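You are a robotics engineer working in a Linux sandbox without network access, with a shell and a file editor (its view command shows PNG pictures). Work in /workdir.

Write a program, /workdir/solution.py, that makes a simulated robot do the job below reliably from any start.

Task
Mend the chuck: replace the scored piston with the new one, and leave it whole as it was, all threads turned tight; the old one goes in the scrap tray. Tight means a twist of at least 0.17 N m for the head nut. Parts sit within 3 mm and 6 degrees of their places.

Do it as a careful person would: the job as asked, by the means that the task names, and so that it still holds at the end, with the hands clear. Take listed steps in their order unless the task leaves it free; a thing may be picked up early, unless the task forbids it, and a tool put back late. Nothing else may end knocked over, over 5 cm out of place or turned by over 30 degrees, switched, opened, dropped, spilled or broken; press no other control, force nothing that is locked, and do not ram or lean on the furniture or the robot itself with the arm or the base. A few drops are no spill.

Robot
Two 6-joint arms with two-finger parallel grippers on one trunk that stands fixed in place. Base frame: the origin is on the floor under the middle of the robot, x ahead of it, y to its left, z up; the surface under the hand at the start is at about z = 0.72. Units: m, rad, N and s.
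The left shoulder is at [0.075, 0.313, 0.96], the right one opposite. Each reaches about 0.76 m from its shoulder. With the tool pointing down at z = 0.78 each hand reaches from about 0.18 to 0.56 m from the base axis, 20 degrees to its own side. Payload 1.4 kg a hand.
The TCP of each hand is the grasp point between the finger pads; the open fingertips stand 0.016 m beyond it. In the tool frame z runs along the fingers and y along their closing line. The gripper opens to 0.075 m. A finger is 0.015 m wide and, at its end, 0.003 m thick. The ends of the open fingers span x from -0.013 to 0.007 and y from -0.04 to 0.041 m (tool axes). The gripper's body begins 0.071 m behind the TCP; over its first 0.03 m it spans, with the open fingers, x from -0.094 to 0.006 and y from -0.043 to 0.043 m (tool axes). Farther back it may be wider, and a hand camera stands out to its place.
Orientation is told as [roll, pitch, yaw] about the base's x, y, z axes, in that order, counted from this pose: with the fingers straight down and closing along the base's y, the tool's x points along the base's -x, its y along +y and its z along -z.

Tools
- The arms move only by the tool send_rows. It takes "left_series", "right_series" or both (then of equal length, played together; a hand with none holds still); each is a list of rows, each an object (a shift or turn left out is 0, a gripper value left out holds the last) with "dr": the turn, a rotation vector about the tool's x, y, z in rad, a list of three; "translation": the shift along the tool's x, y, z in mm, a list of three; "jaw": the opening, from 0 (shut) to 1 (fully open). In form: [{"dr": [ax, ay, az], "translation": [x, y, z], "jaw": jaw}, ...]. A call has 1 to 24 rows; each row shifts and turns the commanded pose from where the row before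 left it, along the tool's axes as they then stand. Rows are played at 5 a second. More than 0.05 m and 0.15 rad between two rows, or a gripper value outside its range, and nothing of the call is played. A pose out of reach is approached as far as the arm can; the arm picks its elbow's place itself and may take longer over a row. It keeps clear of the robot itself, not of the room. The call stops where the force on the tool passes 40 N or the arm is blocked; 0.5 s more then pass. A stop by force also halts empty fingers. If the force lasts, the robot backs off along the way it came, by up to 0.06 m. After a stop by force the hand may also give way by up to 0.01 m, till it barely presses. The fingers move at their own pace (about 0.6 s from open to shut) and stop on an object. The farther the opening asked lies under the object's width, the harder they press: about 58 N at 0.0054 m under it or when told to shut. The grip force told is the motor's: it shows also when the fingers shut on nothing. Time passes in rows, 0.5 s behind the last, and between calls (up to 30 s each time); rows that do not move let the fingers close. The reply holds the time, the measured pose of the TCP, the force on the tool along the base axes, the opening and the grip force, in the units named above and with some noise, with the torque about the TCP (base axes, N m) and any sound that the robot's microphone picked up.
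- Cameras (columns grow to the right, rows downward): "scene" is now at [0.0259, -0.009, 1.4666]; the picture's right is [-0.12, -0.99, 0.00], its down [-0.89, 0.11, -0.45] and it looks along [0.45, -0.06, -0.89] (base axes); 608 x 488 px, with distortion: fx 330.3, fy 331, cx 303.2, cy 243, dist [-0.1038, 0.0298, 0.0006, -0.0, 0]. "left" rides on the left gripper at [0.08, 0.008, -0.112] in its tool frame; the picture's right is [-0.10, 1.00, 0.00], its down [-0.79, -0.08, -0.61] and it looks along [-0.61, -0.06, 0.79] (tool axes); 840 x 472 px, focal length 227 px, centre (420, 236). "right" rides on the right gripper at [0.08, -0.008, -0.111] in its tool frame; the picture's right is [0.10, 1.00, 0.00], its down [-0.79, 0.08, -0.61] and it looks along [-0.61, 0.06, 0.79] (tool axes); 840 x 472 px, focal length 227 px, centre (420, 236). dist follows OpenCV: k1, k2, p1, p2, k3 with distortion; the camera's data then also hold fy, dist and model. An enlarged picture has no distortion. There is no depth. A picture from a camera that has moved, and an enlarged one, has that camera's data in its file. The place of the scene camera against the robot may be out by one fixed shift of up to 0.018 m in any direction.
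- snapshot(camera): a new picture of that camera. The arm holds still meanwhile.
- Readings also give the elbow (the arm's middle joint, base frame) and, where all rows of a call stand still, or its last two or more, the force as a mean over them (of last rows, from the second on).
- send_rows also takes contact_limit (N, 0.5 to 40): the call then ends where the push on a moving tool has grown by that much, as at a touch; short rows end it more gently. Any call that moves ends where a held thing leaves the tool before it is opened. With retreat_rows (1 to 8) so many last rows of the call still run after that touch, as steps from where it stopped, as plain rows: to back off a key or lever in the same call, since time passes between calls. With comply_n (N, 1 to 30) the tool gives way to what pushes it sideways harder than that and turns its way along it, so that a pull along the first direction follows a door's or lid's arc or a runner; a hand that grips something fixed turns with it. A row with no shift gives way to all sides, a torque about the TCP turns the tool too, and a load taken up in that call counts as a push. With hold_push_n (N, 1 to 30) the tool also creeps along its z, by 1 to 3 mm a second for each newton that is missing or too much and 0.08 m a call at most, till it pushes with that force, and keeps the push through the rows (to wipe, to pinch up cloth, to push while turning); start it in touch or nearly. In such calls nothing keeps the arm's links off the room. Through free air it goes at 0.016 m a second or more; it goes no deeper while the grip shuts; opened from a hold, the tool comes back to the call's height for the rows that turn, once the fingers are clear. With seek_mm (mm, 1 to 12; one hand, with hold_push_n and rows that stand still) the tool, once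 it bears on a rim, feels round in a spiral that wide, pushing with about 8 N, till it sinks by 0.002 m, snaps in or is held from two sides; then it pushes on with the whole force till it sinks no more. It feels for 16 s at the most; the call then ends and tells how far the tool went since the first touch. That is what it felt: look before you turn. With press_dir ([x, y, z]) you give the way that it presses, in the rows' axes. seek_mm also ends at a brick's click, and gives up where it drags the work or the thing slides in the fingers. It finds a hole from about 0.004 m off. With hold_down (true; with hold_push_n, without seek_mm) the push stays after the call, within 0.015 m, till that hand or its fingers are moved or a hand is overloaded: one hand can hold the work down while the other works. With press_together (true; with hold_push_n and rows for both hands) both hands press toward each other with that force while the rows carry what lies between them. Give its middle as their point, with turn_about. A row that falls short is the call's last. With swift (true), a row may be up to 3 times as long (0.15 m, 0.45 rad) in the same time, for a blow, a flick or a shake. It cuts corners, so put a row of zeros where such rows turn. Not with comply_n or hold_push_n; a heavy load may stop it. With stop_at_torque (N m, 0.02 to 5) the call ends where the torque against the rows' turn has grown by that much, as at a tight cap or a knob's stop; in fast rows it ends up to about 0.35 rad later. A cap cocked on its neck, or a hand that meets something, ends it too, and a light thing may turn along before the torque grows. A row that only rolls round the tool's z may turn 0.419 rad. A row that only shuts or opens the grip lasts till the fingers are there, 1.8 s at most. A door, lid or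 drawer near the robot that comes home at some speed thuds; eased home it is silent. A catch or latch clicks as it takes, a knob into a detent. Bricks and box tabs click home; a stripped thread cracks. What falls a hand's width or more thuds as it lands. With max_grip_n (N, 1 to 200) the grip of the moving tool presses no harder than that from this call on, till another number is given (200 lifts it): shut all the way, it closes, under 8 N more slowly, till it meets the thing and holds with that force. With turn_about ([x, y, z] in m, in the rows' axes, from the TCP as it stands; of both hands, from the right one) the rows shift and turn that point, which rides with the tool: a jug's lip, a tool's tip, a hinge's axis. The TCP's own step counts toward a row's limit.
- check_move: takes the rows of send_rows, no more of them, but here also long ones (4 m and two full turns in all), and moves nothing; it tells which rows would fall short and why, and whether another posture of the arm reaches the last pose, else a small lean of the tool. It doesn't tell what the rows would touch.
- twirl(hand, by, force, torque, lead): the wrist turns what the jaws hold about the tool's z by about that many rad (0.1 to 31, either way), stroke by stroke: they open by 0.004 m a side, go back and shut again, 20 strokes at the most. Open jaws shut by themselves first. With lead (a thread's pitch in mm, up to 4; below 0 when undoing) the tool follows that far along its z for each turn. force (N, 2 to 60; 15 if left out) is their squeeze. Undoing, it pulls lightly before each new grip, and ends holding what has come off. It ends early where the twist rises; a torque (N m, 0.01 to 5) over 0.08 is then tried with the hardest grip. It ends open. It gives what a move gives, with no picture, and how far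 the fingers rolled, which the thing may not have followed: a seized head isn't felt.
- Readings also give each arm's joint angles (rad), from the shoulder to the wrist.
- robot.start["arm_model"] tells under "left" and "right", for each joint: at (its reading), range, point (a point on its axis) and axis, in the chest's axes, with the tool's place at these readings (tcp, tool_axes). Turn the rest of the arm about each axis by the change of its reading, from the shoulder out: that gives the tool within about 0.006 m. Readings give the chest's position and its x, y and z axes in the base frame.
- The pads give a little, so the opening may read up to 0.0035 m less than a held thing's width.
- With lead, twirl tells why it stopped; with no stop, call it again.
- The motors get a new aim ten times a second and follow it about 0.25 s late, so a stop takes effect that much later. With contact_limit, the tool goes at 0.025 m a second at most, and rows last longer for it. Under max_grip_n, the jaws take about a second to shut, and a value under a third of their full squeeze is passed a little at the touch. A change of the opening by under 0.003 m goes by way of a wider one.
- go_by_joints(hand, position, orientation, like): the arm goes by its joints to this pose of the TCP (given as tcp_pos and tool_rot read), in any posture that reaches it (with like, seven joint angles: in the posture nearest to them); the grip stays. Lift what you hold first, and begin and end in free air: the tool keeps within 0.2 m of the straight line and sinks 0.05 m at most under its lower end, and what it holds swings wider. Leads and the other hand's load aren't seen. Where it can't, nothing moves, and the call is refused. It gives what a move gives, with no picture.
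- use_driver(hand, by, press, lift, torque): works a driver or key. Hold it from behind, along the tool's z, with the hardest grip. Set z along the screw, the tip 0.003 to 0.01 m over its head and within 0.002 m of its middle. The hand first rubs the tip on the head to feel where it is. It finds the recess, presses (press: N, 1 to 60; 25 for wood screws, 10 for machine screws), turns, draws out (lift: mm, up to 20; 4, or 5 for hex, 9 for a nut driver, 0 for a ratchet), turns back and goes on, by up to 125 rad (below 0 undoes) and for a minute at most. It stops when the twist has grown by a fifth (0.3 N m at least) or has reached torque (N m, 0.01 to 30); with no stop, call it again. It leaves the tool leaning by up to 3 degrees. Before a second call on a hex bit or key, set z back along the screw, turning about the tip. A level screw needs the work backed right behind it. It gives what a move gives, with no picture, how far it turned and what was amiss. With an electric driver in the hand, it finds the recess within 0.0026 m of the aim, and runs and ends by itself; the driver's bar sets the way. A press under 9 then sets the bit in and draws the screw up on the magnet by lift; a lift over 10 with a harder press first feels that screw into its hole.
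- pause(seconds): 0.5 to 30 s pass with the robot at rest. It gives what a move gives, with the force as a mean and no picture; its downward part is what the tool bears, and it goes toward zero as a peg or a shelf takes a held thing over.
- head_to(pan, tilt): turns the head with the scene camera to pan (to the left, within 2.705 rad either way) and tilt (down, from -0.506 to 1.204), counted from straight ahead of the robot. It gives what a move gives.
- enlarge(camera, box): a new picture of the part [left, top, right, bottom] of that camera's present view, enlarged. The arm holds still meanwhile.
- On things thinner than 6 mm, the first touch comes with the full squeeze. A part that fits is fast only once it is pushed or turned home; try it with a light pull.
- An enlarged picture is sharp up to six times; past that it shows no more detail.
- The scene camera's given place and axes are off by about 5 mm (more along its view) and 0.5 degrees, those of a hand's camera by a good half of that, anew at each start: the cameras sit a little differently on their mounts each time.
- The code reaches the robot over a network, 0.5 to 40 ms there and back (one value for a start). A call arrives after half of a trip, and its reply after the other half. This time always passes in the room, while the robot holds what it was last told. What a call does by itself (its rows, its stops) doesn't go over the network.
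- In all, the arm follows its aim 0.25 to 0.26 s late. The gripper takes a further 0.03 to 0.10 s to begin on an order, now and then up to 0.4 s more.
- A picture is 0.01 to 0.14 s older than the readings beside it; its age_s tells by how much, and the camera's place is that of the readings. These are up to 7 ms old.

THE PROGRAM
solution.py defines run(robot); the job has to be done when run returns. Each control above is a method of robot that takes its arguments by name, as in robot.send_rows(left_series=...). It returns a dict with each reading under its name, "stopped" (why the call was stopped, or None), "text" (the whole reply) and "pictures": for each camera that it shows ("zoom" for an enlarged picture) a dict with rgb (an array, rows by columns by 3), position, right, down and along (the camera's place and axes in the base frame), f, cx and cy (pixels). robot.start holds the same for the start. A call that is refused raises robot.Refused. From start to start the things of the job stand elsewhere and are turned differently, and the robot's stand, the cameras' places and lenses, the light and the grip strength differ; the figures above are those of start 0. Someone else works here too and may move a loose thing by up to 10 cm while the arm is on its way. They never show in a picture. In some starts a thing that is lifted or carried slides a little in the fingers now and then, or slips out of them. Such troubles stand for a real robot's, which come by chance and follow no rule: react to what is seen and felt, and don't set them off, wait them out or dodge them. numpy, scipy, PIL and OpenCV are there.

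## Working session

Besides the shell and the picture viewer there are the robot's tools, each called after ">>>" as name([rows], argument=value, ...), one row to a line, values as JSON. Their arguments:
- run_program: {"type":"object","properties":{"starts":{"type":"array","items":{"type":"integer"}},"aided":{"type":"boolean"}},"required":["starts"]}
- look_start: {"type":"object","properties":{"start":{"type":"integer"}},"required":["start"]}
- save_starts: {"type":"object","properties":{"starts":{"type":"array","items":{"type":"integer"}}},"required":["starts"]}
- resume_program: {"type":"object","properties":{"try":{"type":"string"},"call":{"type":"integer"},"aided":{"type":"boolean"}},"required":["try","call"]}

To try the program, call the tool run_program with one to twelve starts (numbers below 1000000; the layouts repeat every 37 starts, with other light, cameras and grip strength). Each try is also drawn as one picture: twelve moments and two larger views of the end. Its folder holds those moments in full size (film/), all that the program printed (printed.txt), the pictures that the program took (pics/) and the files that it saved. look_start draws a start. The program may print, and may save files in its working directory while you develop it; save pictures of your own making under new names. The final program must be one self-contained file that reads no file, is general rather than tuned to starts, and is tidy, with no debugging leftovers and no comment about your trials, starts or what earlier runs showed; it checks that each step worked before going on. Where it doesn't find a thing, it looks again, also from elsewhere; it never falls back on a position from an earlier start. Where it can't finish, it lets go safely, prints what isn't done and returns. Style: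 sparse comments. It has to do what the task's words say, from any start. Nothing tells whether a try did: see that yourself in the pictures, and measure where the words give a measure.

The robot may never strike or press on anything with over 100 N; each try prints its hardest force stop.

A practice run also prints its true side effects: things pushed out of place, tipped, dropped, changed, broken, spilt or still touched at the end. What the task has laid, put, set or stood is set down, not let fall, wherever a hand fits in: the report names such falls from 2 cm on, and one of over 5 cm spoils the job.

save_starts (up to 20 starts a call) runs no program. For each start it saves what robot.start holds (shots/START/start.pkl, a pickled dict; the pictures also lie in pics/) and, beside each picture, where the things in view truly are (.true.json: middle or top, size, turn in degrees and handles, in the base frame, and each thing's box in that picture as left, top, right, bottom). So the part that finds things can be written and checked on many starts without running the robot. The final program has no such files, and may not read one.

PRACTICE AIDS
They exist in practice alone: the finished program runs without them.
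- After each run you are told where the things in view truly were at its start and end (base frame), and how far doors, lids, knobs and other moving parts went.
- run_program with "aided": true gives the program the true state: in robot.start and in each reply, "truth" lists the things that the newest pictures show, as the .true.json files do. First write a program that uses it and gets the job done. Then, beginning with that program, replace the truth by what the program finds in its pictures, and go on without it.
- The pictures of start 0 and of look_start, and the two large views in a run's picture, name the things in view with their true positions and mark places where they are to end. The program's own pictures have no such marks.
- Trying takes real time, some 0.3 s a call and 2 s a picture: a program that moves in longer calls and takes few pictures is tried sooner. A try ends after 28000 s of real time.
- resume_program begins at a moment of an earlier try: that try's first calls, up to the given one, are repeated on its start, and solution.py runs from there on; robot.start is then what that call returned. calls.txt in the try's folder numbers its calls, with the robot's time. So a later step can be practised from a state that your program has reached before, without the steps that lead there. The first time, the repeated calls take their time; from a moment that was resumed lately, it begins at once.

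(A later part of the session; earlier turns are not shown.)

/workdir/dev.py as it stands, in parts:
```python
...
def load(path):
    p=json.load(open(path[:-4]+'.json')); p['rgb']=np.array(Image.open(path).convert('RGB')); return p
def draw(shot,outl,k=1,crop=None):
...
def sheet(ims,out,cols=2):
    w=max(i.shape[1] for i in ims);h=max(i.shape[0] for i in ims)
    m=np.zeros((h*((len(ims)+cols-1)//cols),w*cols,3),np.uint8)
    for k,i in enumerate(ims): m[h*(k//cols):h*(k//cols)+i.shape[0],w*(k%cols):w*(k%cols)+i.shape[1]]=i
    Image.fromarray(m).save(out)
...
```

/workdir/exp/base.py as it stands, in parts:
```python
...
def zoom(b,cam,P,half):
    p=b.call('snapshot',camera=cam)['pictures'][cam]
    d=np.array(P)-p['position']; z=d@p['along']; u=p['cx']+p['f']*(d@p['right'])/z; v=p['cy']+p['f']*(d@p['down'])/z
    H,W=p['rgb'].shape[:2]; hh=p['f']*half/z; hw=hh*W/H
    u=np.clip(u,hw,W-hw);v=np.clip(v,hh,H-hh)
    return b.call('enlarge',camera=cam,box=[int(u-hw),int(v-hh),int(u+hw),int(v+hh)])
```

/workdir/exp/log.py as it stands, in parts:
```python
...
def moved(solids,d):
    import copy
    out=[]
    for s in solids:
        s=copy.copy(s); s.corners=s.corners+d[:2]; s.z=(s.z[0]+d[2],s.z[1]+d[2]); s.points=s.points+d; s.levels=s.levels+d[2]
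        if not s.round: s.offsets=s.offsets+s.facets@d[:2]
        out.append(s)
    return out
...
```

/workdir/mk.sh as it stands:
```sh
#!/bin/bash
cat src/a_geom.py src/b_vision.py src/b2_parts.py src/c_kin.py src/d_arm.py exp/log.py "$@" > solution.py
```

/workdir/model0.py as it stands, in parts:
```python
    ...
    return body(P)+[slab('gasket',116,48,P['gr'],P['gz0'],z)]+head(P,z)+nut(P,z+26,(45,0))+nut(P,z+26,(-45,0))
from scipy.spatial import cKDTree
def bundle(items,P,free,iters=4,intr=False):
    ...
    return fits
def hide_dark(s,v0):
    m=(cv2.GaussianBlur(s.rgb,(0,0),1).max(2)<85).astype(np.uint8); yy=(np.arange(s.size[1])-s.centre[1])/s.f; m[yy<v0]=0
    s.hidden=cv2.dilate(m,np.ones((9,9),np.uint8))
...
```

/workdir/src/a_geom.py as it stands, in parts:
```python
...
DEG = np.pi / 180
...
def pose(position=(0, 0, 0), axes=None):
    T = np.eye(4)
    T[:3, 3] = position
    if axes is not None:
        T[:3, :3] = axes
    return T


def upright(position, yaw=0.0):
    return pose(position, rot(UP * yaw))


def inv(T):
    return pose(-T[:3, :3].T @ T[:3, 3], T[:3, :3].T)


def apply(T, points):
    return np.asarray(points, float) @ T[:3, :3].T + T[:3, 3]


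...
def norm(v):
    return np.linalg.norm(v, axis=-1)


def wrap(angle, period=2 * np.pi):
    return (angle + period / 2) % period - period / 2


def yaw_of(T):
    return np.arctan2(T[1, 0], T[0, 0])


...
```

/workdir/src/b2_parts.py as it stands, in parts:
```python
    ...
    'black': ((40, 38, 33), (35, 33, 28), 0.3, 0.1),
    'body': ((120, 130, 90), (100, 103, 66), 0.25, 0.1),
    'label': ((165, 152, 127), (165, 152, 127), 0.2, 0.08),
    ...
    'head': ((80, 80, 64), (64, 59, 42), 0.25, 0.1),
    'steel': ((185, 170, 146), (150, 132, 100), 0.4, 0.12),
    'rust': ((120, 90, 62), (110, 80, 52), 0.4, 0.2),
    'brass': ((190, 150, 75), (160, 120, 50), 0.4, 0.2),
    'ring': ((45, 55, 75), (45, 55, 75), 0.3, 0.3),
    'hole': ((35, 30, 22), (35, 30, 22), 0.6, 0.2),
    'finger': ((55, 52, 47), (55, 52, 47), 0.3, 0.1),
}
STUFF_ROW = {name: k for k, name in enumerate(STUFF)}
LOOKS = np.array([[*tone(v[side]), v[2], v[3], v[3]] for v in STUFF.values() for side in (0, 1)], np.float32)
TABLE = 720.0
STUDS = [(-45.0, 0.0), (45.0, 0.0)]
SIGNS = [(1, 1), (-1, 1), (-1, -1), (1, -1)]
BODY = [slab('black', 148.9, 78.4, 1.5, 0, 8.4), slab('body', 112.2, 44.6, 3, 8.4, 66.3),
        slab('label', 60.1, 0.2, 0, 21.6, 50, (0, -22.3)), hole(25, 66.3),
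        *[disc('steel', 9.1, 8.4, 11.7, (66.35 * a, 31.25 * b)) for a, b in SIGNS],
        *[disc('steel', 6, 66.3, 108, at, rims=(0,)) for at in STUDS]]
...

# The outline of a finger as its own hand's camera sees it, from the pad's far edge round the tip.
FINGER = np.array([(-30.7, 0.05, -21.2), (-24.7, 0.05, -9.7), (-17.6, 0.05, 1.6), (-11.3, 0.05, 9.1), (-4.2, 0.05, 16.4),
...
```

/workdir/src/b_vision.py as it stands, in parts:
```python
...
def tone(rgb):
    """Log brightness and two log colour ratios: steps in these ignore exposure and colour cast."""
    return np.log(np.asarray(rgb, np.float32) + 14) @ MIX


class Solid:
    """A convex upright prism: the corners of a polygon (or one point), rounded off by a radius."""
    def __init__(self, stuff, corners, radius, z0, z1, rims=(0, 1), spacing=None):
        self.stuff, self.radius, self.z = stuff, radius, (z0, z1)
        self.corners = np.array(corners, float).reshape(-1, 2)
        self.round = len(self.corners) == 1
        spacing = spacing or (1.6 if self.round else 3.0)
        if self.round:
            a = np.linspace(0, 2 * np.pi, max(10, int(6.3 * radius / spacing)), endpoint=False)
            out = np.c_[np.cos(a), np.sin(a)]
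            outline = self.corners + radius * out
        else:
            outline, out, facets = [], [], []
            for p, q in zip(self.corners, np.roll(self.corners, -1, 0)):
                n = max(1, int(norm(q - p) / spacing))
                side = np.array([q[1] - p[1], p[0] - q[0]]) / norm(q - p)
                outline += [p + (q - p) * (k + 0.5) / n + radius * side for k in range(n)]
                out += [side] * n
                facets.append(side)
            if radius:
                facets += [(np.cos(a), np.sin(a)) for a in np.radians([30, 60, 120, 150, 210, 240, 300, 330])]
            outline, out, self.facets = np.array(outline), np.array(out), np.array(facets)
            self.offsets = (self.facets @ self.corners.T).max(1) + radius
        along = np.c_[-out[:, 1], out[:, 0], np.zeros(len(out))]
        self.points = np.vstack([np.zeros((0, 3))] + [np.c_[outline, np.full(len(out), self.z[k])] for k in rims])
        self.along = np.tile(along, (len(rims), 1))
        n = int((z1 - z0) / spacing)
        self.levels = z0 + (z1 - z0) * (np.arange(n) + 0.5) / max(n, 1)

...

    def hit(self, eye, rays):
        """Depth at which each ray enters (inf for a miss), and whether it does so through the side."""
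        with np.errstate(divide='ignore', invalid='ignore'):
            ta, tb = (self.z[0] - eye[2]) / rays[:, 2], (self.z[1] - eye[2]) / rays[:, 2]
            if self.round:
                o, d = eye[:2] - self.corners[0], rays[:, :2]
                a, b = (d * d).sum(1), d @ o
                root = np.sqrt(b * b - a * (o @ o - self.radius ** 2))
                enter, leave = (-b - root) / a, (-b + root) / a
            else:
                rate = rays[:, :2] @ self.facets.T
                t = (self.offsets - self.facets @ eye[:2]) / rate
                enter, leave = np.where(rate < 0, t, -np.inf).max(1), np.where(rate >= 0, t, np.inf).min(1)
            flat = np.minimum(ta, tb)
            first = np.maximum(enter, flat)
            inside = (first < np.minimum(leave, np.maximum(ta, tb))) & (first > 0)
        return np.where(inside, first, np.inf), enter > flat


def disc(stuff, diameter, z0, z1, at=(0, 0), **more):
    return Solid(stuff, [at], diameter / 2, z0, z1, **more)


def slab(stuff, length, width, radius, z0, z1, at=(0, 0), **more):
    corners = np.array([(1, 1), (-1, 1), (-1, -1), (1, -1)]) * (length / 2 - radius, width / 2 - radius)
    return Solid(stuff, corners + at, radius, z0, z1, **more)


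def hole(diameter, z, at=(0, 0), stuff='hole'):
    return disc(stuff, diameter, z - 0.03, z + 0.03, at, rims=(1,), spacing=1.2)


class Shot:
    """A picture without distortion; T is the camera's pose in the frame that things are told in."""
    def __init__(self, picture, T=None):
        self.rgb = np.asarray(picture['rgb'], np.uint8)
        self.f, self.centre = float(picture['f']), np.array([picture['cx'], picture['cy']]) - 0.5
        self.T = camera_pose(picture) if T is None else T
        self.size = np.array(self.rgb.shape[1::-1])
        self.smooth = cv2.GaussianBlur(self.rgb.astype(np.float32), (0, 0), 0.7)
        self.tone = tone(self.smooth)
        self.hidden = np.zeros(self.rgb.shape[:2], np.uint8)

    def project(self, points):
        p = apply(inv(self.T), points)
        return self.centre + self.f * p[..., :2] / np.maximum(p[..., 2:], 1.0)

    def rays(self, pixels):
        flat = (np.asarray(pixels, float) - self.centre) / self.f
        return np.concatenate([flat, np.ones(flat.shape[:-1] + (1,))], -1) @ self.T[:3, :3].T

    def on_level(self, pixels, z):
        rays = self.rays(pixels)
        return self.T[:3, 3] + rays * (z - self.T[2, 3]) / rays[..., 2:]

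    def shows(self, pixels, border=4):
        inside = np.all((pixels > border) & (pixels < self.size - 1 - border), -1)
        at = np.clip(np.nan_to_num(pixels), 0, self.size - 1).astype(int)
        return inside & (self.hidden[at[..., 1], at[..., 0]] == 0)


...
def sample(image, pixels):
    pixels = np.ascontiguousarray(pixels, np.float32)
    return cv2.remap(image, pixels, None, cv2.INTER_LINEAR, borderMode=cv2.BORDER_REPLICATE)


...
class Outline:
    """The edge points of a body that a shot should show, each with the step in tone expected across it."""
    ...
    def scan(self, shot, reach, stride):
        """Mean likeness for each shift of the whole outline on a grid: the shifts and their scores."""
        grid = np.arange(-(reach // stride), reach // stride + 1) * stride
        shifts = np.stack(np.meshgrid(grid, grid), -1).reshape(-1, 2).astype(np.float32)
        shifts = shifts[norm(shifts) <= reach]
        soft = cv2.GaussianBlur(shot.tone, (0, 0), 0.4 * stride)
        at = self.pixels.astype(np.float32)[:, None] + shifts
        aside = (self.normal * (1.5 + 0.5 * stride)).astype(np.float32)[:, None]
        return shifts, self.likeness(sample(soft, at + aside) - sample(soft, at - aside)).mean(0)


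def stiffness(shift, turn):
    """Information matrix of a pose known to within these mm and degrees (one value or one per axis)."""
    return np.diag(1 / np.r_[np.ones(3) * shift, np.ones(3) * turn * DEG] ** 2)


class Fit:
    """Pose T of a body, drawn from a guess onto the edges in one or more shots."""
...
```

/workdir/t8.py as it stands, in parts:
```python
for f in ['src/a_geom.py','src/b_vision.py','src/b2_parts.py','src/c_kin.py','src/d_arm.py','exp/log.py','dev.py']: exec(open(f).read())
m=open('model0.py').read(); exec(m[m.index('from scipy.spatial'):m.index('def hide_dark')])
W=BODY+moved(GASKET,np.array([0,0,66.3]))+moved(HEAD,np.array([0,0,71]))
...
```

View /workdir/pics/a.png

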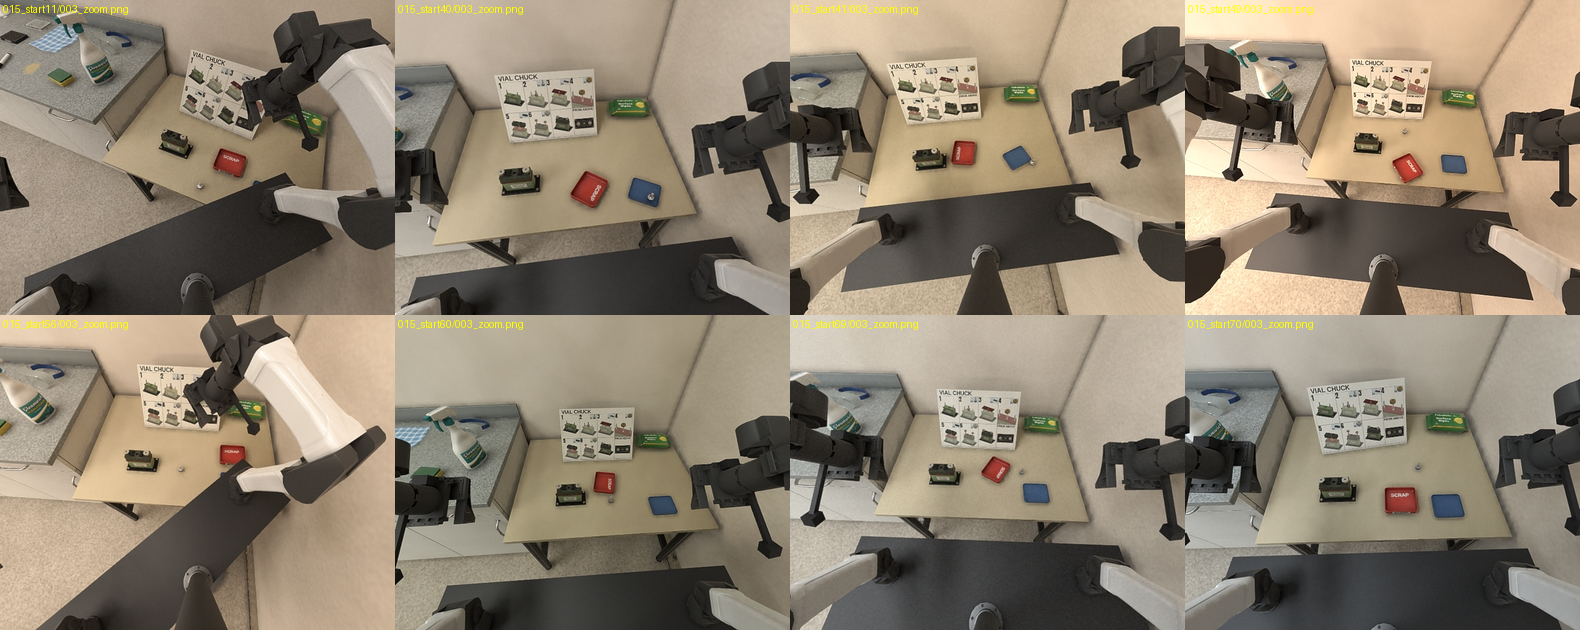

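View /workdir/pics/b.png

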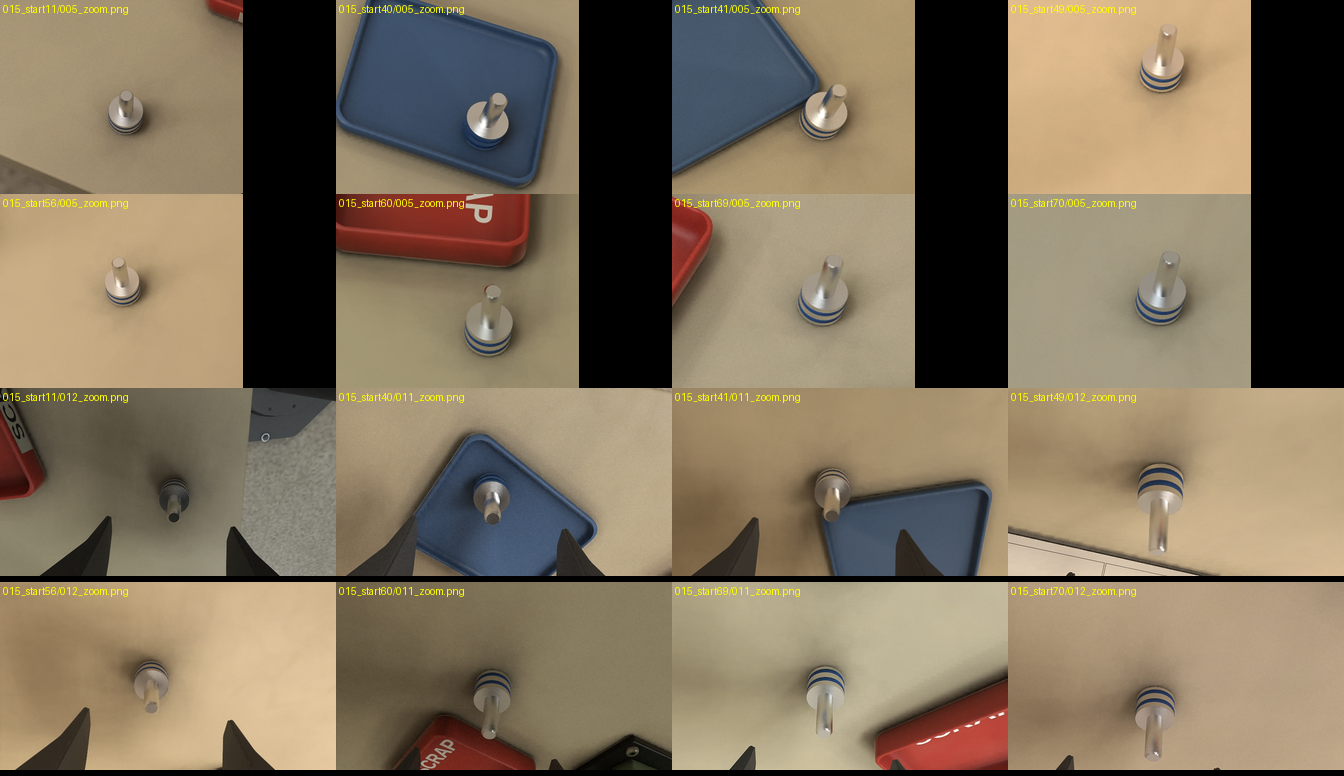

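```bash
cd /workdir && python3 - <<'E'
s=open('src/b2_parts.py').read()
a=s.index("    'steel':"); b=s.index("    'hole':")
s=s[:a]+"""    'steel': ((185, 170, 146), (150, 132, 100), 0.4, 0.12),
    'mirror': ((160, 146, 128), (160, 142, 110), 0.6, 0.15),
    'rust': ((100, 72, 49), (86, 60, 39), 0.25, 0.12),
    'brass': ((175, 138, 80), (190, 148, 76), 0.35, 0.15),
    'ring': ((60, 75, 90), (60, 75, 90), 0.35, 0.4),
    'red': ((160, 52, 40), (130, 42, 33), 0.25, 0.3),
    'blue': ((78, 100, 126), (62, 78, 98), 0.25, 0.3),
"""+s[b:]
s=s.replace("'body': ((120, 130, 90), (100, 103, 66)","'body': ((155, 162, 120), (110, 113, 78)")
a=s.index("BODY = "); b=s.index("# The outline of a finger")
s=s[:a]+'''BODY = [slab('black', 148.9, 78.4, 1.5, 0, 8.4), slab('body', 112.2, 44.5, 3, 8.4, 66),
        slab('label', 60.1, 0.2, 0, 21.6, 50, (0, -22.3)), hole(25.4, 66),
        *[disc('steel', 9.1, 8.4, 11.7, (66.35 * a, 31.25 * b)) for a, b in SIGNS],
        *[disc('steel', 5.8, 92, 104.4, at, rims=(1,)) for at in STUDS]]
GASKET = [slab('gasket', 116, 48, 3, 0.2, 4.9), hole(17.3, 4.9), *[hole(7.6, 4.9, at) for at in STUDS]]
JAW = np.array([(16.6, 0), (26.9, 0), (26.9, 12.8), (11.25, 12.8)])
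HEAD = [slab('head', 112, 44, 3, 0, 26), hole(12, 26), *[hole(7.4, 26, at) for at in STUDS],
        *[Solid('black', (JAW * (a, b))[::a * b], 0, 26, 34) for a, b in SIGNS]]
NUT = [disc('mirror', 25, 8.5, 17.2, rims=(0,)), disc('mirror', 24.5, 17.2, 17.8, rims=(1,)),
       disc('mirror', 13, 0, 8.5, rims=(0,)), hole(6.7, 17.8), hole(6.7, 0)]
BUSH = [disc('brass', 26, 4.5, 15), disc('brass', 16, 0, 4.5, rims=(0,)), hole(11.2, 15), hole(11.2, 0)]


def piston(stuff, seals):
    return [disc(stuff, 23.9, 0, 15.6), disc(seals, 24.1, 3.2, 6.2), disc(seals, 24.1, 9.8, 12.8),
            disc(stuff, 10, 15.6, 42.5, rims=(0,)), disc(stuff, 7.6, 42.5, 44, rims=(1,))]


def tray(stuff, length, width, height):
    walls = [slab(stuff, length - 20, 3.5, 0, 0, height, (0, s * (width / 2 - 1.75))) for s in (1, -1)]
    walls += [slab(stuff, 3.5, width - 20, 0, 0, height, (s * (length / 2 - 1.75), 0)) for s in (1, -1)]
    return [slab(stuff, length - 1, width - 1, 12, 0, 4, rims=()), *walls]


'''+s[b:]
open('src/b2_parts.py','w').write(s)
s=open('src/b_vision.py').read()
s=s.replace('''    def hit(self, eye, rays):''','''    def moved(self, shift):
        return Solid(self.stuff, self.corners + shift[:2], self.radius, *np.add(self.z, shift[2]), self.rims, self.spacing)

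    def hull(self):
        a = np.radians(np.arange(0, 360, 30))
        ring = (self.corners[:, None] + self.radius * np.c_[np.cos(a), np.sin(a)]).reshape(-1, 2)
        return np.vstack([np.c_[ring, np.full(len(ring), z)] for z in self.z])

    def hit(self, eye, rays):''')
s=s.replace("        self.stuff, self.radius, self.z = stuff, radius, (z0, z1)\n","        self.stuff, self.radius, self.z, self.rims, self.spacing = stuff, radius, (z0, z1), rims, spacing\n")
s=s.replace("        self.hidden = np.zeros(self.rgb.shape[:2], np.uint8)\n","        self.hidden, self.softened = np.zeros(self.rgb.shape[:2], np.uint8), {}\n\n    def soft(self, sigma):\n        if sigma not in self.softened:\n            self.softened[sigma] = cv2.GaussianBlur(self.tone, (0, 0), sigma)\n        return self.softened[sigma]\n")
s=s.replace("soft = cv2.GaussianBlur(shot.tone, (0, 0), 0.4 * stride)","soft = shot.soft(0.4 * stride)")
open('src/b_vision.py','w').write(s)
E
cat > src/e_scene.py <<'E'
# ---------------------------------------------------------------- the table from above

CELL = 4.0
CORNER = np.array([0.0, -760.0])
GRID = CORNER + CELL * np.stack(np.mgrid[0:240, 0:380], -1)
ON_TABLE = stiffness((30, 30, 1.5), (0.2, 0.2, 20))


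def from_above(shot, image, height=0.0):
    points = np.dstack([GRID, np.full(GRID.shape[:2], TABLE + height)])
    pixels = shot.project(points)
    return (sample(image.astype(np.float32), pixels) > 0.5) & shot.shows(pixels, 1)


def lookup(chart, points):
    at = np.clip(np.round((np.asarray(points)[..., :2] - CORNER) / CELL).astype(int), 0, np.array(chart.shape) - 1)
    return chart[at[..., 0], at[..., 1]]


def share(chart, size):
    return cv2.blur(chart.astype(np.float32), (int(size / CELL) | 1,) * 2)


def inset(chart):
    """For each cell of a region, how far it lies from the region's edge."""
    return CELL * cv2.distanceTransform(chart.astype(np.uint8), cv2.DIST_L2, 5)


def largest(mask, weight=None):
    labels = cv2.connectedComponents(mask.astype(np.uint8), connectivity=4)[1]
    sizes = np.bincount(labels.ravel(), (mask if weight is None else mask * weight).ravel())
    return mask & (labels == sizes.argmax())


def peaks(chart, apart, count):
    chart = chart.copy()
    for _ in range(count):
        at = GRID[np.unravel_index(chart.argmax(), chart.shape)]
        if chart.max() <= 0.02:
            return
        chart[norm(GRID - at) < apart] = 0
        yield at


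class Survey:
    """What a wide shot tells of the table: where its top is bare, and where things of some colour stand."""

    def __init__(self, shot):
        self.shot, soft = shot, shot.soft(0.7)
        pixels = np.stack(np.meshgrid(*map(np.arange, shot.size)), -1)
        level = shot.on_level(pixels, TABLE)
        ahead = (level[..., 0] > 220) & (norm(level[..., :2] - (330, 0)) < 380) & (shot.rays(pixels)[..., 2] < 0)
        calm = norm(np.concatenate(np.gradient(soft * (1, 0.5, 0.5), axis=(0, 1)), -1)) < 0.022
        light = soft[..., 0] > np.median(soft[ahead, 0] if ahead.any() else 0) - 0.5
        bare = largest(calm & light, ahead)
        self.tone = soft - (np.median(soft[bare & ahead], 0) if np.any(bare & ahead) else 0)
        bare = largest(bare & (abs(self.tone[..., 1]) < 0.09) & (abs(self.tone[..., 2] - 0.05) < 0.15), ahead)
        self.bare = from_above(shot, cv2.dilate(bare.astype(np.uint8), np.ones((3, 3), np.uint8)))
        top = np.zeros(self.bare.shape, np.uint8)
        if self.bare.any():
            cv2.fillConvexPoly(top, cv2.convexHull(np.argwhere(self.bare)[:, ::-1].astype(np.int32)), 1)
        self.top = top > 0

    def places(self, stuff):
        """Likely places, the best first, of the dark chuck or of a red or blue tray."""
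        light, red, yellow = np.moveaxis(self.tone, -1, 0)
        mask, height = {'black': ((light < -0.6) & (red < 0.5) & (yellow > -0.8), 50),
                        'red': (red > 0.9, 15), 'blue': ((yellow < -0.8) & (red < -0.3), 6)}[stuff]
        found = from_above(self.shot, mask, height) & self.top
        return [np.r_[at, TABLE] for at in peaks(share(share(found, 90), 60) * share(self.bare, 220), 90, 3)]


def turns(count, period=np.pi):
    return [upright((0, 0, 0), period * k / count) for k in range(count)]


def hunt(shot, solids, places, rests, reach, others=(), prior=ON_TABLE, grain=1.5):
    """The best fit of a body that lies in one of these ways, within reach of one of these places."""
    found = []
    for place in places:
        scale = shot.f / max(apply(inv(shot.T), place)[2], 50.0)
        for rest in rests:
            T = pose(place) @ rest
            outline = Outline(shot, solids, T, others)
            if len(outline.points) >= 25:
                shifts, scores = outline.scan(shot, reach * scale, max(2, int(grain * scale)))
                middle = apply(T, outline.points.mean(0))
                there = shot.on_level(shot.project(middle) + shifts[scores.argmax()], middle[2])
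                found.append((scores.max(), pose(there - middle) @ T))
    found.sort(key=lambda item: -item[0])
    fits = [Fit([shot], solids, T, prior, others, slack=1.5 * grain) for _, T in found[:6]]
    fits = [Fit([shot], solids, fit.T, prior, others) for fit in fits]
    return max(fits, key=lambda fit: fit.score * fit.count / (fit.count + 10), default=None)
E
sed -i 's/src\/d_arm.py/src\/d_arm.py src\/e_scene.py/' mk.sh
cat > pre.py <<'E'
import glob
for f in sorted(glob.glob('src/*.py'),key=lambda f:f.replace('b2_','b_z'))+['exp/log.py','dev.py']: exec(compile(open(f).read(),f,'exec'))
m=open('model0.py').read(); exec(m[m.index('from scipy.spatial'):m.index('def hide_dark')])
E
cat > t9.py <<'E'
exec(open('pre.py').read())
W=BODY+[s.moved(np.array(d)) for S,d in[(GASKET,(0,0,66)),(HEAD,(0,0,71)),(NUT,(45,0,97)),(NUT,(-45,0,97))] for s in S]
ims=[];items=[]
P=dict(pz=15.6,pr=10,pt=7.6,r0=3.2,r1=6.2,r2=9.8,r3=12.8,rd=24.1,pd=23.9)
pist=lambda P:[disc('mirror',P['pd'],0,P['pz']),disc('ring',P['rd'],P['r0'],P['r1']),disc('ring',P['rd'],P['r2'],P['r3']),disc('mirror',P['pr'],P['pz'],42.5,rims=(0,)),disc('mirror',P['pt'],42.5,44,rims=(1,))]
for d in sorted(glob.glob('runs/015*/')):
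    Z=[Shot(load(f)) for f in sorted(glob.glob(d+'pics/*zoom.png'))]; T={t['name']:t for t in pickle.load(open(d+'truth.pkl','rb')) if 'centre' in t}
    tr=lambda n:np.array(T[n]['centre'][:2])*1000
    t0=time.time(); S=Survey(Z[0]); out=[]
    for n,st,sol,z in(('jaw head','black',W,1),('scrap tray','red',tray('red',130,110,25),3),('blue piston tray','blue',tray('blue',120,100,11),4)):
        p=S.places(st); f=hunt(Z[z],sol,p[:1],turns(12),45,prior=stiffness(30,(.5,.5,20)) if z==1 else stiffness((30,30,10),(.2,.2,20)),grain=3); out.append((sol,f.T))
        print(n[:5],len(p),(p[0][:2]-tr(n)).round(),'%.2f'%f.score,(f.T[:3,3]-np.r_[tr(n),720]).round(),round(wrap(yaw_of(f.T)/DEG-T[n]['yaw'],180)),end=' | ')
    p=np.r_[tr('new piston')+15,T['new piston']['centre'][2]*1000-22+out[0][1][2,3]-720]
    f=hunt(Z[2],pist(P),[p],turns(1),45,out); g=hunt(Z[-1],pist(P),[p],turns(1),55,prior=stiffness((30,30,10),3)); print('P %.2f %.2f'%(f.score,g.score),(f.T[:2,3]-tr('new piston')).round(),'%.1fs'%(time.time()-t0))
    items+=[[Z[2],pist,f.T,0],[Z[-1],pist,g.T,0]]
    ims.append(np.dstack([S.bare*255,S.top*128,S.top*128]).astype(np.uint8)[::-1,::-1])
fits=bundle(items,P,['pz','r0','r1','r2','r3','rd','pt'],iters=3)
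ims+=[cv2.resize(draw(i[0],f.outlines,2,crop=10),(200,240)) for i,f in list(zip(items,fits))[1::2]]
sheet(ims,'pics/a.png',4)
E
python3 t9.py
```

```text
Traceback (most recent call last):
  File "/workdir/t9.py", line 11, in <module>
    p=S.places(st); f=hunt(Z[z],sol,p[:1],turns(12),45,prior=stiffness(30,(.5,.5,20)) if z==1 else stiffness((30,30,10),(.2,.2,20)),grain=3); out.append((sol,f.T))
                                                                                                                                                              ^^^
AttributeError: 'NoneType' object has no attribute 'T'
```

View /workdir/pics/a.png

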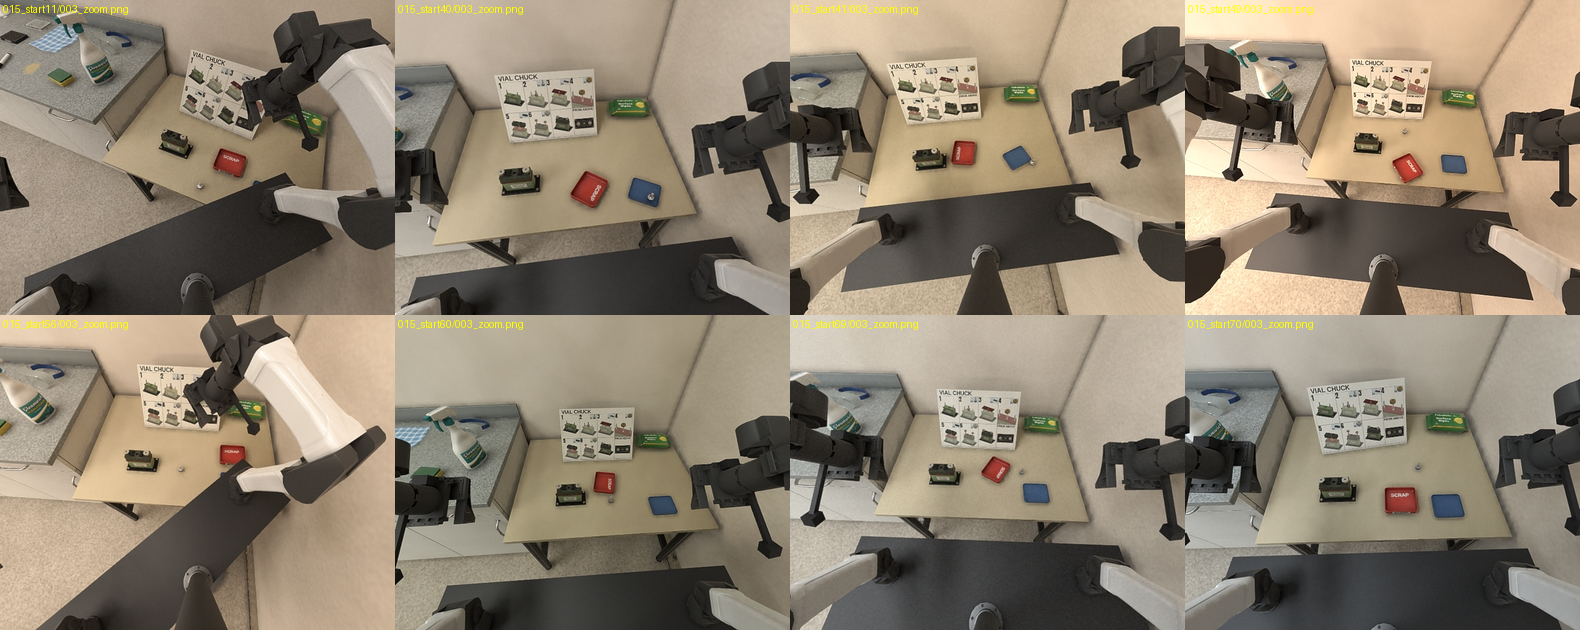

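```bash
cd /workdir && sed -i 's/,grain=3); out.append((sol,f.T))/,grain=3)\n        if f is None: print(n,"none",p,S.bare.sum(),end=" | "); out.append((sol,pose((0,0,720)))); continue\n        out.append((sol,f.T))/' t9.py && python3 t9.py
```

```text
jaw head none [array([ 276., -692.,  720.]), array([ 472., -120.,  720.]), array([ 560., -100.,  720.])] 19109 | scrap 3 [0. 2.] 0.55 [-1.  2.  9.] 0 | blue piston tray none [] 19109 | P 0.58 0.74 [ 3. -1.] 0.8s
jaw h 3 [-21. -40.] 0.71 [-2.  2. 11.] 0 | scrap tray none [array([440., -44., 720.]), array([396.,  36., 720.]), array([528., -64., 720.])] 25871 | blue  3 [ 6. -1.] 0.59 [10. -0. -2.] 0 | P 0.62 0.32 [-2.  1.] 2.2s
jaw h 3 [ 3. 20.] 0.71 [1. 2. 7.] -1 | scrap tray none [array([420.,  44., 720.]), array([332.,  64., 720.]), array([504.,  80., 720.])] 24999 | blue  3 [-1.  0.] 0.51 [-1.  1. -1.] -1 | P 0.70 0.69 [-6.  2.] 2.1s
jaw head none [array([ 840., -364.,  720.]), array([504., 124., 720.]), array([ 804., -448.,  720.])] 24890 | scrap 3 [38.  1.] 0.56 [ 7. -5. 13.] 1 | blue  3 [ 17. -14.] 0.59 [ 8. -7. 15.] 1 | P 0.58 0.76 [17. -5.] 1.4s
jaw head none [array([ 292., -692.,  720.]), array([ 472., -128.,  720.]), array([ 560., -108.,  720.])] 21074 | scrap 3 [ 25. -18.] 0.37 [  1. -17.  -4.] 0 | blue piston tray none [] 21074 | P 0.73 0.72 [ 6. -9.] 0.9s
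jaw head none [array([ 464., -552.,  720.]), array([536.,  68., 720.]), array([ 836., -460.,  720.])] 25082 | scrap tray none [array([ 652., -120.,  720.]), array([ 560., -120.,  720.]), array([608., -40., 720.])] 25082 | blue piston tray none [array([ 464., -388.,  720.]), array([ 444., -300.,  720.]), array([ 484., -476.,  720.])] 25082 | P 0.19 0.72 [ -1. -11.] 0.4s
jaw h 3 [-17. -40.] 0.71 [-3.  2. 14.] 0 | scrap tray none [array([552., -24., 720.]), array([464.,  -4., 720.]), array([ 588., -108.,  720.])] 24549 | blue piston tray none [array([ 416., -224.,  720.]), array([ 436., -312.,  720.]), array([ 396., -136.,  720.])] 24549 | P 0.71 0.74 [-3.  1.] 2.0s
jaw h 3 [ -3. -10.] 0.73 [ 1. -3.  3.] 0 | scrap 3 [ 1. -6.] 0.50 [-3. -9. 11.] 0 | blue  3 [  7. -12.] 0.56 [ 3. -5.  2.] 1 | P 0.72 0.75 [ 4. -3.] 2.8s
rms 0.882 [0.71 0.75 0.49 0.32 0.69 0.69 0.76 0.76 0.75 0.71 0.7  0.72 0.73 0.74 0.75 0.75]  
rms 0.554 [0.69 0.74 0.3  0.35 0.61 0.66 0.72 0.74 0.73 0.7  0.66 0.64 0.71 0.69 0.73 0.71]  
rms 0.54 [0.7  0.75 0.32 0.37 0.62 0.65 0.73 0.75 0.73 0.71 0.66 0.65 0.71 0.7  0.73 0.71]  
pz=16.40(0.03) r0=3.06(1.83) r1=6.02(1.83) r2=10.09(1.83) r3=13.05(1.83) rd=23.87(1.83) pt=7.60(0.05)
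```

View /workdir/pics/a.png

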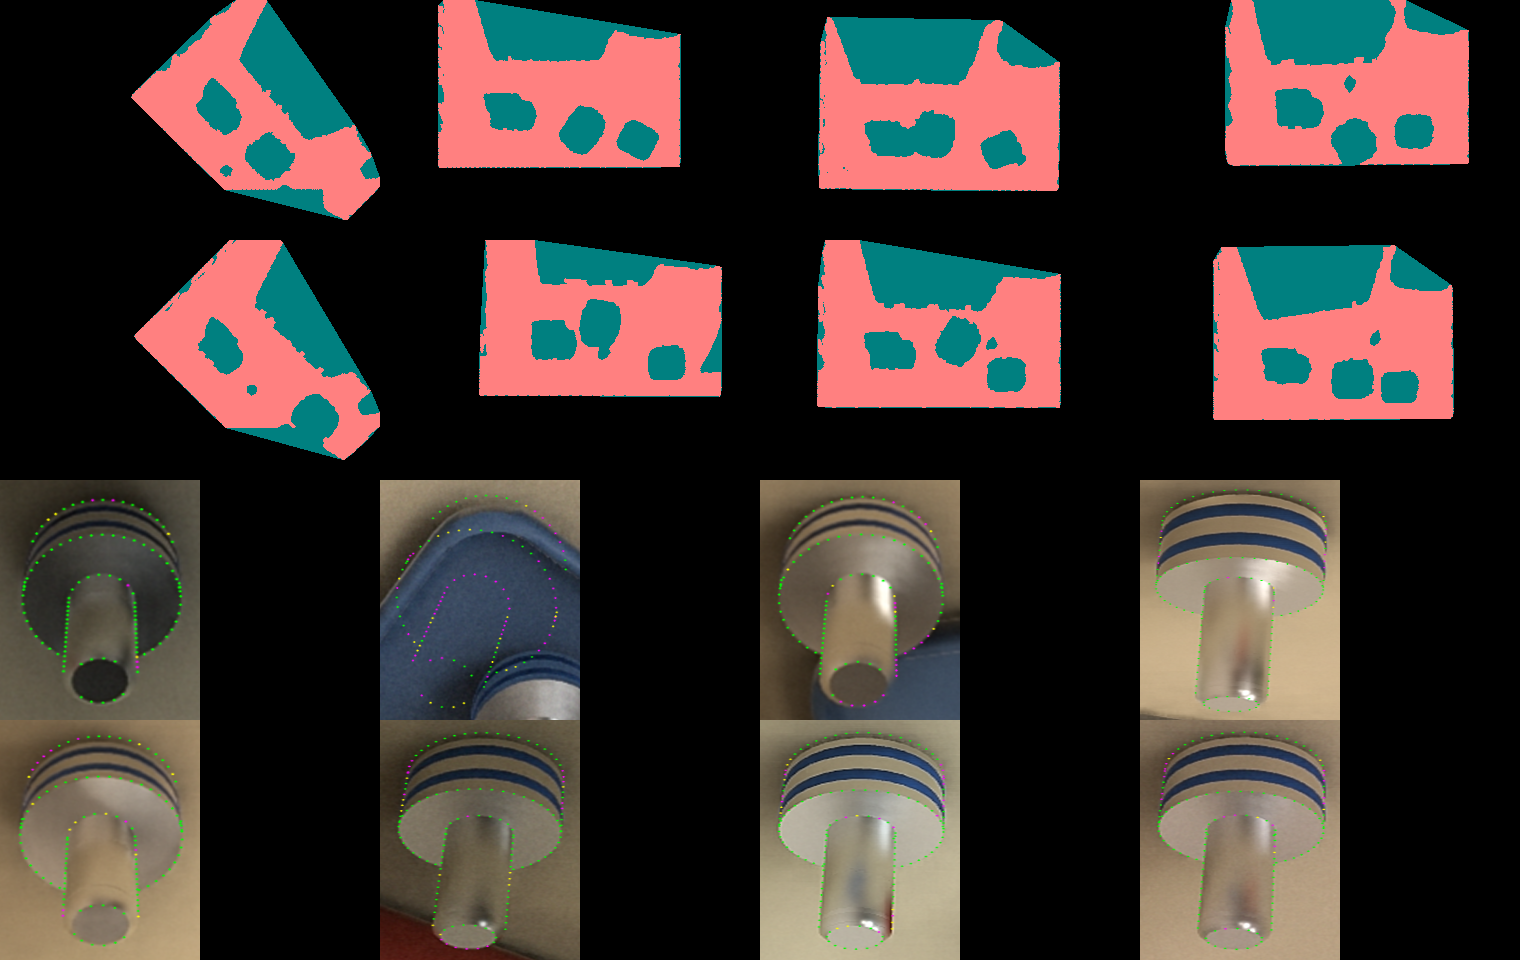

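```bash
cd /workdir && python3 - <<'E'
s=open('src/e_scene.py').read()
s=s.replace("((light < -0.6) & (red < 0.5) & (yellow > -0.8), 50)","((light < -0.5) & (abs(red) < 0.55) & (yellow > -0.8), 50)")
s=s.replace("found = from_above(self.shot, mask, height) & self.top","found = from_above(self.shot, mask, height) & (inset(self.top) > height)")
s=s.replace("90, 3)]","110, 4)]")
open('src/e_scene.py','w').write(s)
s=open('t9.py').read()
s=s.replace("f=hunt(Z[z],","f=hunt(min(Z[1:-2],key=lambda s:norm(s.project(p[0])-s.size/2) if p else 0),")
s=s.replace("(p[0][:2]-tr(n)).round()","(p[0][:2]-f.T[:2,3]).round()").replace("(f.T[:3,3]-np.r_[tr(n),720]).round(),round(wrap(yaw_of(f.T)/DEG-T[n]['yaw'],180))","*([(f.T[:3,3]-np.r_[tr(n),720]).round(),round(wrap(yaw_of(f.T)/DEG-T[n]['yaw'],180))] if n in T else [])")
s=s.replace("P['pd'],0,","P['pd'],P['p0'],").replace("P=dict(","P=dict(p0=1.4,").replace("'rd','pt']","'p0','pt']").replace("turns(1),55,prior","turns(1),55,out,prior")
open('t9.py','w').write(s)
E
python3 t9.py
```

```text
jaw h 4 [-37. -14.] 0.72 [1. 1. 5.] 0 | scrap 4 [1. 0.] 0.55 [-1.  2.  9.] 0 | blue piston tray none [] 19109 | P 0.71 0.75 [ 1. -1.] 2.3s
jaw h 4 [-24. -25.] 0.28 [  3. -19.   3.] 0 | scrap tray none [array([440., -44., 720.]), array([392.,  56., 720.]), array([ 512., -128.,  720.]), array([548., -20., 720.])] 25871 | blue  4 [10. -3.] 0.59 [-4.  2. 14.] 0 | P 0.56 0.62 [ 1. -2.] 2.2s
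jaw h 4 [ 2. 18.] 0.71 [1. 2. 7.] -1 | scrap 4 [25. -8.] 0.52 | blue  4 [ 5. -2.] 0.57 [-6.  2. 10.] 0 | P 0.71 0.73 [-6.  2.] 2.4s
jaw h 4 [-15.  -8.] 0.74 [ 6. -4. 15.] 0 | scrap 4 [31.  6.] 0.56 [ 7. -5. 13.] 1 | blue  4 [ 9. -7.] 0.59 [ 8. -7. 15.] 1 | P 0.73 0.74 [ 7. -4.] 2.7s
jaw h 4 [-39.  -9.] 0.70 [ 7. -8. -1.] 0 | scrap 3 [24. -1.] 0.37 [  1. -17.  -4.] 0 | blue piston tray none [] 21074 | P 0.70 0.73 [ 6. -9.] 2.3s
jaw h 4 [-12.  -1.] 0.75 [-7. -9.  9.] 0 | scrap 4 [11. -1.] 0.44 | blue  4 [ 6. -4.] 0.62 [ -7. -12.   9.] 0 | P 0.21 0.73 [-7. -9.] 2.3s
jaw h 4 [-18. -42.] 0.71 [-3.  2. 14.] 0 | scrap 4 [-5.  3.] 0.39 | blue  4 [ 4. -2.] 0.57 [-3.  0. 11.] 0 | P 0.70 0.75 [-4.  2.] 2.5s
jaw h 4 [-4. -3.] 0.73 [ 1. -3.  3.] 0 | scrap 4 [4. 3.] 0.50 [-3. -9. 11.] 0 | blue  4 [ 4. -7.] 0.56 [ 3. -5.  2.] 1 | P 0.51 0.76 [ 3. -3.] 2.7s
rms 0.97 [0.74 0.75 0.5  0.37 0.68 0.68 0.75 0.73 0.75 0.73 0.71 0.72 0.75 0.75 0.75 0.76]  
rms 0.403 [0.73 0.73 0.5  0.45 0.69 0.68 0.76 0.79 0.75 0.73 0.72 0.73 0.75 0.75 0.77 0.78]  
rms 0.385 [0.72 0.74 0.5  0.45 0.69 0.68 0.76 0.79 0.74 0.73 0.72 0.74 0.75 0.76 0.77 0.77]  
pz=16.05(0.09) r0=3.22(0.13) r1=6.12(0.12) r2=10.25(0.10) r3=13.16(0.09) p0=0.87(0.14) pt=7.69(0.05)
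```

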